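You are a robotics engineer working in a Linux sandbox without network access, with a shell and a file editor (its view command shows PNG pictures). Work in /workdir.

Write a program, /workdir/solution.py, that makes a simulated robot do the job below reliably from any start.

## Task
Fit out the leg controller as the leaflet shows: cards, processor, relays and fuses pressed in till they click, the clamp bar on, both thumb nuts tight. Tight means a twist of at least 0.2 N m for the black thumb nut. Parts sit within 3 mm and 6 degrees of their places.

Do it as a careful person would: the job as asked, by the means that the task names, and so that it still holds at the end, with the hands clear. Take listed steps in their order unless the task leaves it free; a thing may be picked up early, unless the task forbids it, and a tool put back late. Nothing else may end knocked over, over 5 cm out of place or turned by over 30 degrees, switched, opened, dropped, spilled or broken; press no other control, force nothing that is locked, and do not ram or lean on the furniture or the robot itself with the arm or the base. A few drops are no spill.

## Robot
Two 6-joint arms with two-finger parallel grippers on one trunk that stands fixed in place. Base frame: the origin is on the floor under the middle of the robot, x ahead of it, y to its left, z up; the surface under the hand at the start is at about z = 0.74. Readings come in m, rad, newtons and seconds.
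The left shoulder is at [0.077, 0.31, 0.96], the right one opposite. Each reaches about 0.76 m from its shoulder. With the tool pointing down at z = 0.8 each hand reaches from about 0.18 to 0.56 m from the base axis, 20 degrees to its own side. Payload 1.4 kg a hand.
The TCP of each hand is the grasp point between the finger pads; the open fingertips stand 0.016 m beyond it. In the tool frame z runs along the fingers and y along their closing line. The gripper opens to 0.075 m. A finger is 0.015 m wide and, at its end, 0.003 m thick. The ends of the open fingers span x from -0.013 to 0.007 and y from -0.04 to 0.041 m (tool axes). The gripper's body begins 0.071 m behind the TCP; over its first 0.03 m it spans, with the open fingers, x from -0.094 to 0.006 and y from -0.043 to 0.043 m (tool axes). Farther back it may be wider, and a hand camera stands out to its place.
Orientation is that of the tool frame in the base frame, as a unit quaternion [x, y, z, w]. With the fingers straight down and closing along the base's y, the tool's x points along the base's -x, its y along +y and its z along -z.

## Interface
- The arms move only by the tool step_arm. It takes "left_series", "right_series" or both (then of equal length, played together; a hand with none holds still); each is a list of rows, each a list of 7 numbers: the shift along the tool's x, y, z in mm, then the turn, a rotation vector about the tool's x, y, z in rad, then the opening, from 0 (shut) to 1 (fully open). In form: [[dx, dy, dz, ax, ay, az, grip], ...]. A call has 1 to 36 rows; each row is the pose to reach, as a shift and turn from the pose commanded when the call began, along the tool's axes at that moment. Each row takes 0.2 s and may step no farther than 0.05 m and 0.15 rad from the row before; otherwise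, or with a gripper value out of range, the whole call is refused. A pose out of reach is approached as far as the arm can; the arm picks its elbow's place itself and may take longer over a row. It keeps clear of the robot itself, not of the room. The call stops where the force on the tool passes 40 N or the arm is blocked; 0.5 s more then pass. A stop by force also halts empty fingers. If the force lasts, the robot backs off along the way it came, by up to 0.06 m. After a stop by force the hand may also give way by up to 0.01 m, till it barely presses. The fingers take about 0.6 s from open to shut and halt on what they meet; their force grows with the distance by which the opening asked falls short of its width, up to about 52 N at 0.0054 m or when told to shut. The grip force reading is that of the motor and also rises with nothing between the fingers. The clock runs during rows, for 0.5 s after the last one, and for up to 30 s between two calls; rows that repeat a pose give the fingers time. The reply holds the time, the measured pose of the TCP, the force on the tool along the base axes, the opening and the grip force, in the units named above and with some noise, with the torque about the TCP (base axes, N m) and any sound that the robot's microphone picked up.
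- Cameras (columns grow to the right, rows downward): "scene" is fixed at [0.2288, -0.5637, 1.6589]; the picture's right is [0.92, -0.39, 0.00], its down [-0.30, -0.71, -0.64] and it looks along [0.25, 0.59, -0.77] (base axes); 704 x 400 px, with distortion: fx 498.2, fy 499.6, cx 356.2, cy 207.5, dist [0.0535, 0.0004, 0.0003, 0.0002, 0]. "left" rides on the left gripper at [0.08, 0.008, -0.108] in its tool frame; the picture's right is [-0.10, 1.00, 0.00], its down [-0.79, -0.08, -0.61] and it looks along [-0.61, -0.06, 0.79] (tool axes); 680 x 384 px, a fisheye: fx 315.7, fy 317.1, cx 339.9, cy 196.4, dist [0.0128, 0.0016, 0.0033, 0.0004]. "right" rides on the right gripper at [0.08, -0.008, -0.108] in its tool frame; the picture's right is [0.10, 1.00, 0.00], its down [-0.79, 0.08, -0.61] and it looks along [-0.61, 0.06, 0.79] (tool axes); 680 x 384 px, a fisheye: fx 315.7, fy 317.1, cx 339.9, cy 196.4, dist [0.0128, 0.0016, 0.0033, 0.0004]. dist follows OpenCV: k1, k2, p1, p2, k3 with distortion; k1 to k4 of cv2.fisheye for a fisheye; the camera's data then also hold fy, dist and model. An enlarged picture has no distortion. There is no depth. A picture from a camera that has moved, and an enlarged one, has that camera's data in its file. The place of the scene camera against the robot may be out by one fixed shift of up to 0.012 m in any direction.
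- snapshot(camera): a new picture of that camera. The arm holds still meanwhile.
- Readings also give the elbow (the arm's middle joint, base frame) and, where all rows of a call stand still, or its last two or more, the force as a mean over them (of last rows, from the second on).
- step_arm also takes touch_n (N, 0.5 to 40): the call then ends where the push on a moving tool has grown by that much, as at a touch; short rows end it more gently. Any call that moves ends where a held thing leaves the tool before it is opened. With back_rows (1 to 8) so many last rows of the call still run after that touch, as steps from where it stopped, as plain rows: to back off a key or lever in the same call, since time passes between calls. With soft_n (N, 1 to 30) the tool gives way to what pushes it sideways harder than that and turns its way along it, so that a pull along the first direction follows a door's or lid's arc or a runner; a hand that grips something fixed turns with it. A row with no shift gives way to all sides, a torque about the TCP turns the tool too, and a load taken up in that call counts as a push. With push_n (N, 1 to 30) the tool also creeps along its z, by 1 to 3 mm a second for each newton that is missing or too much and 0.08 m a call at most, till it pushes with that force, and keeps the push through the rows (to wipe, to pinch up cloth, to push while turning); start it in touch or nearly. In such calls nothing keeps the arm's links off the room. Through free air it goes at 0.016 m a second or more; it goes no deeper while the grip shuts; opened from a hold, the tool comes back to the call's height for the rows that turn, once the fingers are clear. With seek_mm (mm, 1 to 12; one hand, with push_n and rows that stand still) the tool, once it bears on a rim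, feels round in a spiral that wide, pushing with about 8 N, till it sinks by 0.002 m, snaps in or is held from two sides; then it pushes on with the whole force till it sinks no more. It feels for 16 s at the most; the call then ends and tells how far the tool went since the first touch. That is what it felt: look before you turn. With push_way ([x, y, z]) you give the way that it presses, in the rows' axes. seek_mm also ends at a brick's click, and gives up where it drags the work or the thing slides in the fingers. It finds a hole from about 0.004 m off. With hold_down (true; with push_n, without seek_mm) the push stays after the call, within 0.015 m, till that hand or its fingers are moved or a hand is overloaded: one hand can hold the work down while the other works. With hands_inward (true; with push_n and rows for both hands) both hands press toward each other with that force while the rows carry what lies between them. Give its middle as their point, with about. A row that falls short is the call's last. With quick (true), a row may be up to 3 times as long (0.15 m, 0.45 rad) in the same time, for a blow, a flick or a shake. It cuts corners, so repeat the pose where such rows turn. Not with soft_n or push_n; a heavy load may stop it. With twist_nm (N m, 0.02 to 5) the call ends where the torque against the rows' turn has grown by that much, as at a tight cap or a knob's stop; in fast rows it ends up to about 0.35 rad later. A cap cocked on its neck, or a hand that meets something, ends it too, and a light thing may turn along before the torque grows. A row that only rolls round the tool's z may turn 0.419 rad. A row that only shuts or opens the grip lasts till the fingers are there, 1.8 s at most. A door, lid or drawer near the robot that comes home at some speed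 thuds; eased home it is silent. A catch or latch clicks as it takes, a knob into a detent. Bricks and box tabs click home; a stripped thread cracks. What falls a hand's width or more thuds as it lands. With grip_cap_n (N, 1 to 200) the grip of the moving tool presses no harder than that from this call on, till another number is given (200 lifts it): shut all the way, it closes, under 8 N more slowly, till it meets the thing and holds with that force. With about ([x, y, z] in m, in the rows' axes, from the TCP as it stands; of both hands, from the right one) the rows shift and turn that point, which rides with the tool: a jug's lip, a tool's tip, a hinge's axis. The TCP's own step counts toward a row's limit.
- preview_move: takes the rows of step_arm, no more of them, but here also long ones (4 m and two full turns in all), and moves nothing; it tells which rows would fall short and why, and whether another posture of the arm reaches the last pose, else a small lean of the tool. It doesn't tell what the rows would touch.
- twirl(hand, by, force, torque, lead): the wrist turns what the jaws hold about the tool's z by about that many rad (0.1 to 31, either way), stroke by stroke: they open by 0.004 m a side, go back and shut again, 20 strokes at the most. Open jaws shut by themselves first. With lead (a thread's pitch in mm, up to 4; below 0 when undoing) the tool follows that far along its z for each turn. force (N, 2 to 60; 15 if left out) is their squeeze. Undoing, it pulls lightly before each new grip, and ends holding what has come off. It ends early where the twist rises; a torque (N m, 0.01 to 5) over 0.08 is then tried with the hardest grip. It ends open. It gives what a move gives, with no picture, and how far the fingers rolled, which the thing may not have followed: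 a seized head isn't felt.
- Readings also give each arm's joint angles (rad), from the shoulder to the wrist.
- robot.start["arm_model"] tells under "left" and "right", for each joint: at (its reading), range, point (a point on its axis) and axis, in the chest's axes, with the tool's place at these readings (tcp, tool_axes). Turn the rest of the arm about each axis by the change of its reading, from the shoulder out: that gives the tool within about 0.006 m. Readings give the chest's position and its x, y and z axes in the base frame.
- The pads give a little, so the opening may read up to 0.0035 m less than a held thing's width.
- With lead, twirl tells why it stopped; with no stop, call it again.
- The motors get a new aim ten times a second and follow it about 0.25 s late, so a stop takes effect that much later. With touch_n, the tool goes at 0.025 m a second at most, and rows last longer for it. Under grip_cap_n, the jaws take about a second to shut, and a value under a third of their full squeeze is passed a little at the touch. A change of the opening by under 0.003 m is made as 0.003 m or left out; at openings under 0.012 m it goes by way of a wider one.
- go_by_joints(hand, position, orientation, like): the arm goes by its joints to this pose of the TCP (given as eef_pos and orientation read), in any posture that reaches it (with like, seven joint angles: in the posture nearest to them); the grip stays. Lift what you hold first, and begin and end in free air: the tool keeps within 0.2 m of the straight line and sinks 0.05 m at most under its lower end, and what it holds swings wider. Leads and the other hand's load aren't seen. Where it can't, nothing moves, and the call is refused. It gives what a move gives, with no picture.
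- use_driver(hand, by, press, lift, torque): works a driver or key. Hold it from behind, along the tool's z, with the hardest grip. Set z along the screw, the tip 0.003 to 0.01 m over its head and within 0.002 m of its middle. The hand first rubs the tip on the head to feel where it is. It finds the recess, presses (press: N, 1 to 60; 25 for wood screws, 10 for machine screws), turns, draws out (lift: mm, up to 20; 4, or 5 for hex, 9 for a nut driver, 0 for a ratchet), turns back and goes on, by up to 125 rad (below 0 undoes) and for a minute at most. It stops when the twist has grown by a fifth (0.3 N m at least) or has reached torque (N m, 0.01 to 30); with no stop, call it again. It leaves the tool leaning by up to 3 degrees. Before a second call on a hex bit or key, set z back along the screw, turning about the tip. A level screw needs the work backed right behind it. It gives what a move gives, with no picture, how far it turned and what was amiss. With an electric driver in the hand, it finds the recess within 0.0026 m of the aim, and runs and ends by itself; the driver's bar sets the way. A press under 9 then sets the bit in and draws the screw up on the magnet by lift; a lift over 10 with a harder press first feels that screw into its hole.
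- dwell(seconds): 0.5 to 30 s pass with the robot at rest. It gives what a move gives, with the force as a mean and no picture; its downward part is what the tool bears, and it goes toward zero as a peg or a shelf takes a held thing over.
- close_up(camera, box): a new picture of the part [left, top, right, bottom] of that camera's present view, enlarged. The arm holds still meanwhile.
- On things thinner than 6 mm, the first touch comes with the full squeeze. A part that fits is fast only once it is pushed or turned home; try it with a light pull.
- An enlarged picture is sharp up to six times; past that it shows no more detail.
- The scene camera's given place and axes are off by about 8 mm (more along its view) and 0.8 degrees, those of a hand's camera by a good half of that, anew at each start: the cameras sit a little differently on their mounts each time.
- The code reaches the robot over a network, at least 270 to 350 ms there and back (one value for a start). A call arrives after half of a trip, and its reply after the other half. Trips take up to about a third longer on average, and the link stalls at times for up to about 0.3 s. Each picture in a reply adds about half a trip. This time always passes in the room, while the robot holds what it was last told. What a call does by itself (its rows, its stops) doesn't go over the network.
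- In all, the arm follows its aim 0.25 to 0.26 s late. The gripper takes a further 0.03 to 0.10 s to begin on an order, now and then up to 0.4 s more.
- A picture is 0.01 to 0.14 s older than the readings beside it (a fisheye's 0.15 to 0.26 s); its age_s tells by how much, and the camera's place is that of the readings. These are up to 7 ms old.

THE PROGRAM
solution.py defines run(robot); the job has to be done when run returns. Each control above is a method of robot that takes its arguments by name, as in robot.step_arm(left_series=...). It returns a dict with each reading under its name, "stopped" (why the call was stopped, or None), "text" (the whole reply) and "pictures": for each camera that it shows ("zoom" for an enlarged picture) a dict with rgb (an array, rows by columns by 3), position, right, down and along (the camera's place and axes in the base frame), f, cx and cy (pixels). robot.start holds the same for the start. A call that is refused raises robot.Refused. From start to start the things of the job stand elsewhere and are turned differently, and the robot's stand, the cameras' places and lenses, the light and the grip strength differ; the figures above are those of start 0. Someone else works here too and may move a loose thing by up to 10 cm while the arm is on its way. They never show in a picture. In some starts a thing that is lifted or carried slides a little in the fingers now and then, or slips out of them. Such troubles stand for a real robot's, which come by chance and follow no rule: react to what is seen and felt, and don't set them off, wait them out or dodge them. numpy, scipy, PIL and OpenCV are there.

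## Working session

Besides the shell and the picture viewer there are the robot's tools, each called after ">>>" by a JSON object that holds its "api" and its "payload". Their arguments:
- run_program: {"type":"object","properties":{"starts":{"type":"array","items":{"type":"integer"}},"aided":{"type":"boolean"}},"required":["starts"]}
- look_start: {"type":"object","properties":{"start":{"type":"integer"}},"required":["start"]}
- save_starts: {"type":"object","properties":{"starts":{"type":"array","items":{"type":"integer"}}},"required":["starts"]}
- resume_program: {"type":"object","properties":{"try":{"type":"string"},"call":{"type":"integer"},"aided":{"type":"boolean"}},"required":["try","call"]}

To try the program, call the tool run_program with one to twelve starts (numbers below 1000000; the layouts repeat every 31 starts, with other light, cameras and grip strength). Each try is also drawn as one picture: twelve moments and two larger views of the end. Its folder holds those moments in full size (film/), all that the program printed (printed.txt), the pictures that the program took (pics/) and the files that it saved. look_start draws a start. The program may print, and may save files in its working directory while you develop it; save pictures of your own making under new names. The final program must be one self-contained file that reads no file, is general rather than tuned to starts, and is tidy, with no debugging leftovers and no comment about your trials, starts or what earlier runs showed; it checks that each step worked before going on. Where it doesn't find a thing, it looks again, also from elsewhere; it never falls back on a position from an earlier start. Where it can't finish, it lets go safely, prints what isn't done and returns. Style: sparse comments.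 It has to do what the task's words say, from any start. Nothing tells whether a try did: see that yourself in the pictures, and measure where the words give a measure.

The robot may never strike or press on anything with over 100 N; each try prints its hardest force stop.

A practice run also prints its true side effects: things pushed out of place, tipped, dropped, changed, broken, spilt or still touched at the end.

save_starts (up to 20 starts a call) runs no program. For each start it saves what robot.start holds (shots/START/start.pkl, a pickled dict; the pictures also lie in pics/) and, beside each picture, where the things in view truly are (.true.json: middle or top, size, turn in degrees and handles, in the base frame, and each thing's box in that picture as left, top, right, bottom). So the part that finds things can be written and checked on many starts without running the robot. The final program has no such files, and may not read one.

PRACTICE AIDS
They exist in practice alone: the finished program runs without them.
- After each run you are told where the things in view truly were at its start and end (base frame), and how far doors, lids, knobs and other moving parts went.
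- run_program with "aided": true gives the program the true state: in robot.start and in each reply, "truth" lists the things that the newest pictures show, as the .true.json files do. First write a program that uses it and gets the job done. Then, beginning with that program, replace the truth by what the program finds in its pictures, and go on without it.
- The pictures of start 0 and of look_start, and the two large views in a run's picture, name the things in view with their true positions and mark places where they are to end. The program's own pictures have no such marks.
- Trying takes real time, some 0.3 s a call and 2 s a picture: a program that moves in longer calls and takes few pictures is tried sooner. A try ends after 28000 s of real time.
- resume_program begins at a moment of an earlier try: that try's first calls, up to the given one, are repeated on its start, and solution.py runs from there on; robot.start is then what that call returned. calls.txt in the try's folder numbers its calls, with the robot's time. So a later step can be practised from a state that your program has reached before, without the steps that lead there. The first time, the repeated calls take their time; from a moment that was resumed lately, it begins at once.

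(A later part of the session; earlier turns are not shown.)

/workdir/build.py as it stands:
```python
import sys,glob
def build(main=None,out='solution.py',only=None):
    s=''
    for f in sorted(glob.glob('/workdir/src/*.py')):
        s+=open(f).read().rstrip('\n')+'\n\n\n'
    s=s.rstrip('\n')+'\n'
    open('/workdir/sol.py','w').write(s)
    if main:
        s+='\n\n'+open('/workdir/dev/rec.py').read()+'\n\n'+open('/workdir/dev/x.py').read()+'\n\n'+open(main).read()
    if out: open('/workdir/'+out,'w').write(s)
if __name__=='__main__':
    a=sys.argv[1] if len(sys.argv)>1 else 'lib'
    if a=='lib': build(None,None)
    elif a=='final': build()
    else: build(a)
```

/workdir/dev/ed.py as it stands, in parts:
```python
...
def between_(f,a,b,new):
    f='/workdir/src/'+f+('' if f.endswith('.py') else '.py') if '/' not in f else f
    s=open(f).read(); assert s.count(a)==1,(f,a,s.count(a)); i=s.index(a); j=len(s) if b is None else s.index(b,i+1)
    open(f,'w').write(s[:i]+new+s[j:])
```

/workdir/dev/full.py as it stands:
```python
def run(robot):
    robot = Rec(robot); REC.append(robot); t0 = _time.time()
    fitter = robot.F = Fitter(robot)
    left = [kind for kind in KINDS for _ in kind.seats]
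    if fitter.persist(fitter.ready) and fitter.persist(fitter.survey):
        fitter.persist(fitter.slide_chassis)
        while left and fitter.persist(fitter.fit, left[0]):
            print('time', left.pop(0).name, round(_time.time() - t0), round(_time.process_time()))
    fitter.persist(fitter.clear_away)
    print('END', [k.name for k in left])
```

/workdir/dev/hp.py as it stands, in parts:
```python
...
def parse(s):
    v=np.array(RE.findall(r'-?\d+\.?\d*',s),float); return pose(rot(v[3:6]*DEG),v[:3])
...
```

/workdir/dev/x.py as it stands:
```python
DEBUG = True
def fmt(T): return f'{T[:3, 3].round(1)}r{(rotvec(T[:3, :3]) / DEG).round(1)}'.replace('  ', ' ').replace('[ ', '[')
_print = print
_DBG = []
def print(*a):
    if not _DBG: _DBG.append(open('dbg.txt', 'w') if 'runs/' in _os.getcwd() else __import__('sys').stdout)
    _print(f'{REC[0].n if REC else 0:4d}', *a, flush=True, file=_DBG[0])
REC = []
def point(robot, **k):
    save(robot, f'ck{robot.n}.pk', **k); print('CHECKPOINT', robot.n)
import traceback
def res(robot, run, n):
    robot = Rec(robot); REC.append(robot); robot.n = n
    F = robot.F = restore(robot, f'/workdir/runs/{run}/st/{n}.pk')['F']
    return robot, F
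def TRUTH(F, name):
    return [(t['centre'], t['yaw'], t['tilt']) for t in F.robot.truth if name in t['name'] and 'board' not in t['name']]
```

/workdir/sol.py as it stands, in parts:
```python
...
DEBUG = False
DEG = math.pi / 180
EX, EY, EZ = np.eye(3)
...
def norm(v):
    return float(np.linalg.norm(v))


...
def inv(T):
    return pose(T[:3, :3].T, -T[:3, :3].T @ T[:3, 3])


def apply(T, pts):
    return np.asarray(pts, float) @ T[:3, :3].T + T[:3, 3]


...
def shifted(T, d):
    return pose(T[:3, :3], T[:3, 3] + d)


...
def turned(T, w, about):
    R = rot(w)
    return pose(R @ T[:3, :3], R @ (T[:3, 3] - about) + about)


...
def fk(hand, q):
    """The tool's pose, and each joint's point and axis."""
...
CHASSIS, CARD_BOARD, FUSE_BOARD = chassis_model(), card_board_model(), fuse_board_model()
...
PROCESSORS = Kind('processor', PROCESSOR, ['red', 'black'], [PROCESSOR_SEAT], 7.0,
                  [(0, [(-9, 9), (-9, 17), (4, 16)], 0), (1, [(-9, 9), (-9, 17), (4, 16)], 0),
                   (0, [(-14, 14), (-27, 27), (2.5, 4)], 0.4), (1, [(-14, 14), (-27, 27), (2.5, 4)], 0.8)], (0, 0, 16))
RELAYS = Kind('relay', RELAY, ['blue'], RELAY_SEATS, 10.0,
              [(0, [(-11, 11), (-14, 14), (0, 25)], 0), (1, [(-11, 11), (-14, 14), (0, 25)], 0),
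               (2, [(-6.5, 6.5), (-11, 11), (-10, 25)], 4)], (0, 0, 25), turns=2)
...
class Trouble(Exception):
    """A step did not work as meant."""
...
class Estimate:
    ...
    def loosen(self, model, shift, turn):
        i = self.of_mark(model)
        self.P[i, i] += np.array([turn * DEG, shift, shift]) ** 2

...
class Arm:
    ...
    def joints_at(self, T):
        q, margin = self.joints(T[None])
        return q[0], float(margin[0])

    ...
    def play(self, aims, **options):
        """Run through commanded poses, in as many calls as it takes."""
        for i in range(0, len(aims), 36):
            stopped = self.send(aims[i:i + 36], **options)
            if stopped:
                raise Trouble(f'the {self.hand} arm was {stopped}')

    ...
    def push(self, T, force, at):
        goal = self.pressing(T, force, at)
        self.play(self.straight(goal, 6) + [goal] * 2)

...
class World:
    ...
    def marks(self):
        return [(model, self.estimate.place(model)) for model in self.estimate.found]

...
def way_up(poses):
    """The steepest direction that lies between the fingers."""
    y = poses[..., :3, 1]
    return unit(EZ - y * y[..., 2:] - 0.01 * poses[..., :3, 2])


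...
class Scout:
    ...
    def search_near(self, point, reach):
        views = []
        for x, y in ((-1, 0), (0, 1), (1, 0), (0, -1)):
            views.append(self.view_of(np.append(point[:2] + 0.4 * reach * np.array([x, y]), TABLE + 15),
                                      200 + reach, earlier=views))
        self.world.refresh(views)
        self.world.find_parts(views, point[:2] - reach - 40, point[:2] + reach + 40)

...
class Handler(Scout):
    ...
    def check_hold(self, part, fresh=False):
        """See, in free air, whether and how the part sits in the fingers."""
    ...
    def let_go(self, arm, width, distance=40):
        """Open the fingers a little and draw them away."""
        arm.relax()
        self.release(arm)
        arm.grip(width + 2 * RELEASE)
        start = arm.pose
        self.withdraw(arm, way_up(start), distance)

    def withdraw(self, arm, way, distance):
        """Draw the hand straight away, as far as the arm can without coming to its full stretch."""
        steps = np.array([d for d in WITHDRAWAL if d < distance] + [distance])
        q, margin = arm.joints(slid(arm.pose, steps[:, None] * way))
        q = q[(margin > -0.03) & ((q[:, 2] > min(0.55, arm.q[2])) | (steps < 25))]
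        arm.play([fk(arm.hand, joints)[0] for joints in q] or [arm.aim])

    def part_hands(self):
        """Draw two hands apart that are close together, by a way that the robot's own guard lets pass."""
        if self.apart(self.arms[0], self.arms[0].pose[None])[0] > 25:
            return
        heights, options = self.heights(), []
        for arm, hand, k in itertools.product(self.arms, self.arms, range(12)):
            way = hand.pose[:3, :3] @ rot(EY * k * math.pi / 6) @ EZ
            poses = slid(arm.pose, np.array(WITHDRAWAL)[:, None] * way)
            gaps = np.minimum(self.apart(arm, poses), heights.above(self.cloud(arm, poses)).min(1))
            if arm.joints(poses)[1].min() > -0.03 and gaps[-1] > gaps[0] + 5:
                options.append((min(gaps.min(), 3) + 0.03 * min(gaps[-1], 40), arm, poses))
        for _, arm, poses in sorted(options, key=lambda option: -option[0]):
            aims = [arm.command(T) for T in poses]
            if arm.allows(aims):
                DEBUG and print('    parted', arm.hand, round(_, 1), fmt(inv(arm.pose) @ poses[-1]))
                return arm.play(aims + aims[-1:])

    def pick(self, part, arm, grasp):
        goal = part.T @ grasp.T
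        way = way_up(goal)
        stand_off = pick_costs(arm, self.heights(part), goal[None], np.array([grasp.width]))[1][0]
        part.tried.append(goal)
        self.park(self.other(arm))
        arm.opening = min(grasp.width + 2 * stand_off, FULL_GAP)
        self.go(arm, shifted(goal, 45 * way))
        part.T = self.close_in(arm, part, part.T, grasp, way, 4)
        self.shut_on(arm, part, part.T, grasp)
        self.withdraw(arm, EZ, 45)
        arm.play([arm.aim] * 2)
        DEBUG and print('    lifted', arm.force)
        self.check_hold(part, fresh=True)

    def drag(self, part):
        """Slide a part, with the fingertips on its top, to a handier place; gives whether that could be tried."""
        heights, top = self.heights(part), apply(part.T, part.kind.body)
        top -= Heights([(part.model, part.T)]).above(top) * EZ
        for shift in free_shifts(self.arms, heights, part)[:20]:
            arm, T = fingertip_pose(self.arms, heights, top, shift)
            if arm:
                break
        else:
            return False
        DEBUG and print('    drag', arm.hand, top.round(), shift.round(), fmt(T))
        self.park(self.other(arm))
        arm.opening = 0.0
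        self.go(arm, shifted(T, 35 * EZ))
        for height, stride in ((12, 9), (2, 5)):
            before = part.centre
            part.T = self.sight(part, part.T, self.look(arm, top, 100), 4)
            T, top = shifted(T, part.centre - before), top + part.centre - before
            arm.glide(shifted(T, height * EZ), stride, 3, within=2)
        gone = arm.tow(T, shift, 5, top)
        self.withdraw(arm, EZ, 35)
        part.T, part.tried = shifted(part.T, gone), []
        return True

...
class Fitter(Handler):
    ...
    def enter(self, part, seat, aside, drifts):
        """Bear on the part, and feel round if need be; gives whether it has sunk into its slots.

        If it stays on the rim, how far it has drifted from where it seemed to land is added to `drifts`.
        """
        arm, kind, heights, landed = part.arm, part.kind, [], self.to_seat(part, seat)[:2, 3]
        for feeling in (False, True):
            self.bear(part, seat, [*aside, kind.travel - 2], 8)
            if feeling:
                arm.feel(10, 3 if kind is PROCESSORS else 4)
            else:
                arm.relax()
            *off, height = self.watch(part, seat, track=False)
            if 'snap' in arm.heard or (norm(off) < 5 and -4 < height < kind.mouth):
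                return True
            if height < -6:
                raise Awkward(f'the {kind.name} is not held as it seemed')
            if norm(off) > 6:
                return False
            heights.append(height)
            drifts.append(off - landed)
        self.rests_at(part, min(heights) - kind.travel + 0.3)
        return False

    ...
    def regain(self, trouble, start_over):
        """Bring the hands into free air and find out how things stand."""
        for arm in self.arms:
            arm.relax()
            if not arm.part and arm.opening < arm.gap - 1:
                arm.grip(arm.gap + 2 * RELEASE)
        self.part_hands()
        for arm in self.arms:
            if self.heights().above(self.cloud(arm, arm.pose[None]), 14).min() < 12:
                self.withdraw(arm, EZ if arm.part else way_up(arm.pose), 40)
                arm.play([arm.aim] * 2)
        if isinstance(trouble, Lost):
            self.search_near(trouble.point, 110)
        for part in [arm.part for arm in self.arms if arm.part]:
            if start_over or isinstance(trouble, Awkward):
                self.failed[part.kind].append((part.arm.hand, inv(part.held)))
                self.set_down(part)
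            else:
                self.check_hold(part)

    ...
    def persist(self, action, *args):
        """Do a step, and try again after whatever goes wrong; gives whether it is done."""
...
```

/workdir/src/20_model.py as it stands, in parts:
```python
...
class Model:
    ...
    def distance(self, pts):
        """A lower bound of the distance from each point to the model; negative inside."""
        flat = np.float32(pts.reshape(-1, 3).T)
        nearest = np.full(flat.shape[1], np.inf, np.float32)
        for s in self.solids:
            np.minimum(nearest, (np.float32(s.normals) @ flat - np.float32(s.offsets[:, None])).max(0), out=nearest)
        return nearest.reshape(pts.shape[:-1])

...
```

```bash
cd /workdir && cat > dev/e1.py <<'EOF'
from dev.ed import *
sub('65_hands', """    def withdraw(self, arm, way, distance):
""", """    def withdraw(self, arm, way, distance, hold=0):
""")
sub('65_hands', """        arm.play([fk(arm.hand, joints)[0] for joints in q] or [arm.aim])
""", """        aims = [fk(arm.hand, joints)[0] for joints in q] or [arm.aim]
        arm.play(aims + aims[-1:] * hold)
""")
between_('65_hands', """        self.withdraw(arm, EZ, 45)
        arm.play([arm.aim] * 2)
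""", "    def drag(self, part):", '''        start = arm.pose
        board = None if self.lifts(arm) else self.work_loose(part, start)
        self.withdraw(arm, EZ, 30, hold=3)
        self.check_hold(part, fresh=True)
        if board is not None:
            self.search_near(self.world.estimate.place(board)[:3, 3], 130)

    def lifts(self, arm):
        """Raise a part a little; False if more than its own weight hangs on the hand."""
        self.withdraw(arm, EZ, 22, hold=4)
        DEBUG and print('    lifted', arm.force, arm.lead)
        return arm.force[2] > -2.6

    def work_loose(self, part, start):
        """Lower a part that has caught on something to the tool pose `start` and twist it free; gives that thing."""
        arm, world, wire = part.arm, self.world, part.model.wire(1.0)
        foot = apply(start @ part.held, wire[wire[:, 2] < wire[:, 2].min() + 5])
        foot = foot[foot[:, 2] > foot[:, 2].min() + 2]
        board, place = min(world.marks(), key=lambda mark: mark[0].distance(apply(inv(mark[1]), foot)).min())
        at = foot[board.distance(apply(inv(place), foot)).argmin()]
        world.estimate.loosen(board, 6, 5)
        for turn in np.array([25, -25, 45, -45]) * DEG:
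            arm.push(start, 0, at)
            T = turned(shifted(start, 3 * EZ), turn * EZ, at)
            DEBUG and print('    twist', turn / DEG, at, arm.joints_at(T)[1])
            if arm.joints_at(T)[1] > 0:
                arm.push(T, 0, at)
                if self.lifts(arm):
                    return board
        arm.push(start, 0, at)
        self.let_go(arm, part.width)
        raise Trouble(f'the {part.kind.name} is caught')

''')
sub('70_job', """                self.withdraw(arm, EZ if arm.part else way_up(arm.pose), 40)
                arm.play([arm.aim] * 2)
""", """                self.withdraw(arm, EZ if arm.part else way_up(arm.pose), 40, hold=2)
""")
EOF
python3 -m dev.e1 && cat > dev/p9.py <<'EOF'
def T2(F): return [(t['name'][:9], np.round(np.array(t['centre'])*1000).tolist(), t['yaw'], t['tilt']) for t in F.robot.truth if 'processor' in t['name'] or 'fuse and' in t['name']]
def run(robot):
    robot, F = res(robot, '061_start35', 78)
    F.persist(F.fit, PROCESSORS)
    print(fmt(F.world.estimate.place(FUSE_BOARD)), T2(F))
    F.persist(F.fit, RELAYS)
    print(fmt(F.world.estimate.place(FUSE_BOARD)), T2(F))
    F.persist(F.clear_away)
EOF
python3 build.py dev/p9.py; grep -n "def distance" -A14 src/20_model.py; grep -n "def wire" -A14 src/20_model.py
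```

```text
114:    def distance(self, pts):
115-        """A lower bound of the distance from each point to the model; negative inside."""
116-        flat = np.float32(pts.reshape(-1, 3).T)
117-        nearest = np.full(flat.shape[1], np.inf, np.float32)
118-        for s in self.solids:
119-            np.minimum(nearest, (np.float32(s.normals) @ flat - np.float32(s.offsets[:, None])).max(0), out=nearest)
120-        return nearest.reshape(pts.shape[:-1])
121-
122-    @functools.lru_cache(None)
123-    def wire(self, pitch):
124-        """Points along the edges, at most `pitch` apart."""
125-        pts = []
126-        for s in self.solids:
127-            verts = s.verts + np.sign(s.verts - s.verts.mean(0)) * s.soft
128-            pts += [np.linspace(a, b, int(norm(b - a) / pitch) + 2) for a, b in verts[s.edges[:, :2]]]
123:    def wire(self, pitch):
124-        """Points along the edges, at most `pitch` apart."""
125-        pts = []
126-        for s in self.solids:
127-            verts = s.verts + np.sign(s.verts - s.verts.mean(0)) * s.soft
128-            pts += [np.linspace(a, b, int(norm(b - a) / pitch) + 2) for a, b in verts[s.edges[:, :2]]]
129-        pts = np.vstack(pts)
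130-        return pts[np.unique(np.round(pts / (0.6 * pitch)), axis=0, return_index=True)[1]]
131-
132-
133-def cast_all(things, origin, rays):
134-    """First hits among (model, pose) pairs: depth, material, thing and solid."""
135-    n = len(rays)
136-    depth, material = np.full(n, np.inf), np.full(n, NOTHING)
137-    thing, solid = np.full(n, -1), np.full(n, -1)
```

>>> {"api": "resume_program", "payload": {"try": "061_start35", "call": 78, "aided": true}}

```text
start 35: the program ran to its end; ended at 550 s after 141 calls; force stops 0; side effects: none; picture: runs/064_start35/film.png
truly, at the start (base frame, m): leg controller chassis middle [0.566, 0.139, 0.785], turned -89.0 degrees; orange clamp bar middle [0.539, 0.425, 0.763], turned -91.0 degrees; purple motor card middle [0.474, 0.507, 0.775], turned -91.0 degrees; purple motor card middle [0.474, 0.451, 0.775], turned -91.0 degrees; purple motor card middle [0.465, 0.295, 0.752], turned -88.0 degrees; purple motor card middle [0.416, 0.353, 0.752], turned -1.0 degrees; yellow blade fuse middle [0.412, -0.252, 0.749], turned 168.0 degrees; green blade fuse middle [0.531, -0.02, 0.755], turned -112.0 degrees; orange blade fuse middle [0.591, -0.096, 0.755], turned -112.0 degrees; red blade fuse middle [0.449, -0.002, 0.755], turned 90.0 degrees; blue power relay middle [0.599, -0.237, 0.762], turned -97.0 degrees; blue power relay middle [0.47, -0.184, 0.762], turned -79.0 degrees; red processor module middle [0.514, -0.093, 0.764], turned 135.0 degrees; black thumb nut middle [0.475, 0.573, 0.753], turned 9.0 degrees; black thumb nut middle [0.598, 0.461, 0.758], turned -143.0 degrees; motor card board middle [0.531, 0.425, 0.753], turned -91.0 degrees
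truly, at the end (base frame, m): leg controller chassis middle [0.531, 0.146, 0.785], turned -90.0 degrees; orange clamp bar middle [0.539, 0.425, 0.763], turned -91.0 degrees; purple motor card middle [0.474, 0.507, 0.775], turned -91.0 degrees; purple motor card middle [0.474, 0.451, 0.775], turned -91.0 degrees; purple motor card middle [0.465, 0.295, 0.752], turned -88.0 degrees; purple motor card middle [0.416, 0.353, 0.752], turned -1.0 degrees; yellow blade fuse middle [0.411, -0.251, 0.748], turned 170.0 degrees; green blade fuse middle [0.522, -0.021, 0.755], turned -110.0 degrees; orange blade fuse middle [0.585, -0.095, 0.755], turned -109.0 degrees; red blade fuse middle [0.44, -0.007, 0.755], turned 93.0 degrees; blue power relay middle [0.6, -0.235, 0.762], turned -95.0 degrees; blue power relay middle [0.493, 0.083, 0.781], turned 90.0 degrees; red processor module middle [0.493, 0.127, 0.776], turned -90.0 degrees; black thumb nut middle [0.475, 0.573, 0.753], turned 9.0 degrees; black thumb nut middle [0.598, 0.461, 0.758], turned -143.0 degrees; motor card board middle [0.531, 0.425, 0.753], turned -91.0 degrees
```

```bash
cd /workdir && W=200 dev/lg 064_start35
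```

```text
 82 inspect processor 0.59 0.57 [507.3 -92.2 758.8]r[-0.2 -0.5 135. ] 0 [-0.3 -0.8 -0.6]
 82 plan processor 5.9 ('right', '[6.1 4. 24.6]r[166.3 0. -68.9]', 26.0, '[500. -90.8 783.3]r[52.5 126.3 -21.2]')
 93 miss [ 1.5 -0.4 1.8]
 94 shut 24.8 26.0
 95 lifted [ 0.26 0.04 -4.07] [ 4.94 2.86 17.33]
 96 twist 25.0 [516.04 -67.6 754.3 ] 0.9405927144773026
 98 lifted [ 0.9 0.42 -1.24] [2.14 1.26 5.59]
 109 pushed? 0.33 0.34 [-4. -5.2 0.7]
 109 bring right 4.3 4.3 False
 112 offset [3.4 -1.1 34. ]r[0.3 -0.6 -0.3]
 115 offset [-0. 1.1 15.8]r[0. -0.3 -0.1]
 119 landed [-0.4 1.4 7.2]r[0.2 0.6 -0.1] [0. 0.]
 122 offset [1.8 0.6 7.1]r[-0.2 0.1 -0.6]
 126 offset [4. -2.9 0.5]r[0.1 0.8 0.2]
 127 press 13 [3.6 1.8 -2. ]r[0.2 -0.9 -0.4]
 128 press 16 [3.7 2.5 -2. ]r[0.1 -0.9 -0.3]
 129 press 19 [5. 3.4 -3.3]r[0.3 -0.7 -0.4]
 130 press 22 [3.5 0.9 -2.2]r[0.2 -0.6 -0.4]
 131 press 25 [4.3 2.8 -1.8]r[-0.2 -0.7 -0.2]
 133 offset [5.1 -1.7 0.3]r[0.2 0.7 -0.1]
 141 offset [-0.8 -1.2 18.9]r[0.3 -0.3 -0.1]
 148 landed [-1.2 0.5 6.8]r[-0.1 0.3 0. ] [-1.13 0.43]
 151 offset [-1. 0.1 5.6]r[-0.3 -0.2 -0.1]
 152 press 13 [-2.2 0.5 -0.1]r[-0.2 -0.2 -0. ]
 153 ! None snap
 153 press 16 [0.2 0.1 1.5]r[-0.2 0.1 -0.1]
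 157 [514. -126.4 740. ]r[0. 0. -87.3] [('red proce', [493.0, 127.0, 776.0], -90.0, 1), ('fuse and ', [520.0, -128.0, 753.0], -88.0, 0)]
 161 inspect relay 0.7 0.64 [463.2 -194. 761.9]r[-78.8 63.2 78.6] 0 [-0.1 -0.9 -0.1]
 161 plan relay 3.5 ('right', '[-11.6 0. 6.3]r[109.6 0. 142.8]', 28.0, '[461.9 -187.7 773.9]r[-104.8 -131.2 -13.1]')
 172 miss [0.1 0.4 0.7]
 173 shut 27.0 28.0
 174 lifted [-0.41 0.08 -1.01] [ 2.8 -0.11 4.75]
 176 bring right inf 3.3 ('[0. -3.8 26.7]r[-119.3 119.3 15.7]', '[307.7 -59.5 851.8]r[-38. 55.5 111. ]')
 189 miss [-0.2 -0.4 -0. ]
 190 shut 21.1 22.0
 195 bring left 0.2 0.2 False
 197 offset [4.5 -1.6 37.8]r[0.3 -0.5 -0.8]
 201 offset [-0.9 0.6 20.7]r[-0.2 0.1 0.2]
 208 landed [-0. -0.3 7.8]r[0.2 -0.1 -0. ] [0. 0.]
 211 offset [0.1 -0.1 6.3]r[0.3 0. -0.3]
 212 press 13 [-0.7 0.3 -2.8]r[-0.2 -0.2 0.3]
 213 press 16 [0.1 0.1 -2.2]r[0.1 -0.3 0.3]
 214 ! None snap
 214 press 19 [0.8 0.1 1. ]r[0.1 -0.3 0.3]
 218 [514. -126.7 740. ]r[0. 0. -87.2] [('red proce', [493.0, 127.0, 776.0], -90.0, 1), ('fuse and ', [520.0, -128.0, 753.0], -88.0, 0)]
```

```bash
cd /workdir && cat > dev/e1.py <<'EOF'
from dev.ed import *
sub('70_job', """            if 'snap' in arm.heard or (norm(off) < 5 and -4 < height < kind.mouth):
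                return True
""", """            beside = abs(off[0]) > 3 and height < 2.5
            if 'snap' in arm.heard or (norm(off) < 5 and -4 < height < kind.mouth and not beside):
                return True
""")
sub('70_job', """            if norm(off) > 6:
                return False
""", """            if norm(off) > 6 or beside:
                return False
""")
EOF
python3 -m dev.e1 && cat > build.py <<'EOF'
import sys,glob
def build(main=None,out='solution.py',final=False):
    s=''
    for f in sorted(glob.glob('/workdir/src/*.py')):
        s+=open(f).read().rstrip('\n')+'\n\n\n'
    s=s.rstrip('\n')+'\n'
    open('/workdir/sol.py','w').write(s)
    if final: s=''.join(l for l in s.splitlines(True) if 'DEBUG' not in l)
    if main:
        s+='\n\n'+open('/workdir/dev/rec.py').read()+'\n\n'+open('/workdir/dev/x.py').read()+'\n\n'+open(main).read()
    if out: open('/workdir/'+out,'w').write(s)
if __name__=='__main__':
    a=sys.argv[1] if len(sys.argv)>1 else 'lib'
    if a=='lib': build(None,None)
    elif a=='final': build(out=sys.argv[2] if len(sys.argv)>2 else 'solution.py',final=True)
    else: build(a)
EOF
cat > dev/lint.py <<'EOF'
import ast,re,sys,collections
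s=open(sys.argv[1]).read(); t=ast.parse(s)
words=collections.Counter(re.findall(r'[A-Za-z_]\w*',s))
for n in ast.walk(t):
    if isinstance(n,(ast.FunctionDef,ast.ClassDef)) and words[n.name]<2 and n.name!='run' and not n.name.startswith('__'): print('unused def',n.name,n.lineno)
    if isinstance(n,ast.Name) and isinstance(n.ctx,ast.Store) and words[n.id]<2: print('unused name',n.id,n.lineno)
    if isinstance(n,ast.Attribute) and isinstance(n.ctx,ast.Store) and len(re.findall(r'\.'+n.attr+r'\b',s))<2: print('unused attr',n.attr,n.lineno)
    if isinstance(n,ast.Import):
        for a in n.names:
            if words[(a.asname or a.name)]<2: print('unused import',a.name)
    if isinstance(n,ast.FunctionDef):
        st={m.id for m in ast.walk(n) if isinstance(m,ast.Name) and isinstance(m.ctx,ast.Store)}|{a.arg for a in n.args.args}
        ld={m.id for m in ast.walk(n) if isinstance(m,ast.Name) and isinstance(m.ctx,ast.Load)}
        if st-ld-{'_','self'}: print('unused local',n.name,st-ld-{'_','self'})
loads={n.attr for n in ast.walk(t) if isinstance(n,ast.Attribute) and isinstance(n.ctx,ast.Load)}
print('never read:',{n.attr for n in ast.walk(t) if isinstance(n,ast.Attribute) and isinstance(n.ctx,ast.Store)}-loads)
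for i,l in enumerate(s.splitlines(),1):
    if len(l)>120: print('long',i,len(l))
print(len(s.splitlines()),'lines')
EOF
python3 build.py final tmp/final.py && python3 dev/lint.py tmp/final.py; python3 build.py dev/full.py
```

```text
Traceback (most recent call last):
  File "/workdir/dev/lint.py", line 1, in <module>
    import ast,re,sys,collections
    import re
  File "/workdir/dev/re.py", line 1, in <module>
    from dev.vis import *
  File "/workdir/dev/vis.py", line 1, in <module>
    from dev.load import *
  File "/workdir/dev/load.py", line 1, in <module>
    import pickle,cv2,numpy as np,sys
    __all__.extend([x for x in dir() if re.match("[A-Z][A-Z0-9_]+$", x)])
AttributeError: module 're' has no attribute 'match' (consider renaming '/workdir/dev/re.py' since it has the same name as the standard library module named 're' and prevents importing that standard library module)
```

```bash
cd /workdir && python3 -m dev.lint tmp/final.py
```

```text
unused def wrap 91
unused local fetch {'cost'}
unused attr edge 682
unused attr t 682
never read: {'t', 'edge'}
long 434 121
long 1293 121
long 2022 124
long 2050 122
3013 lines
```

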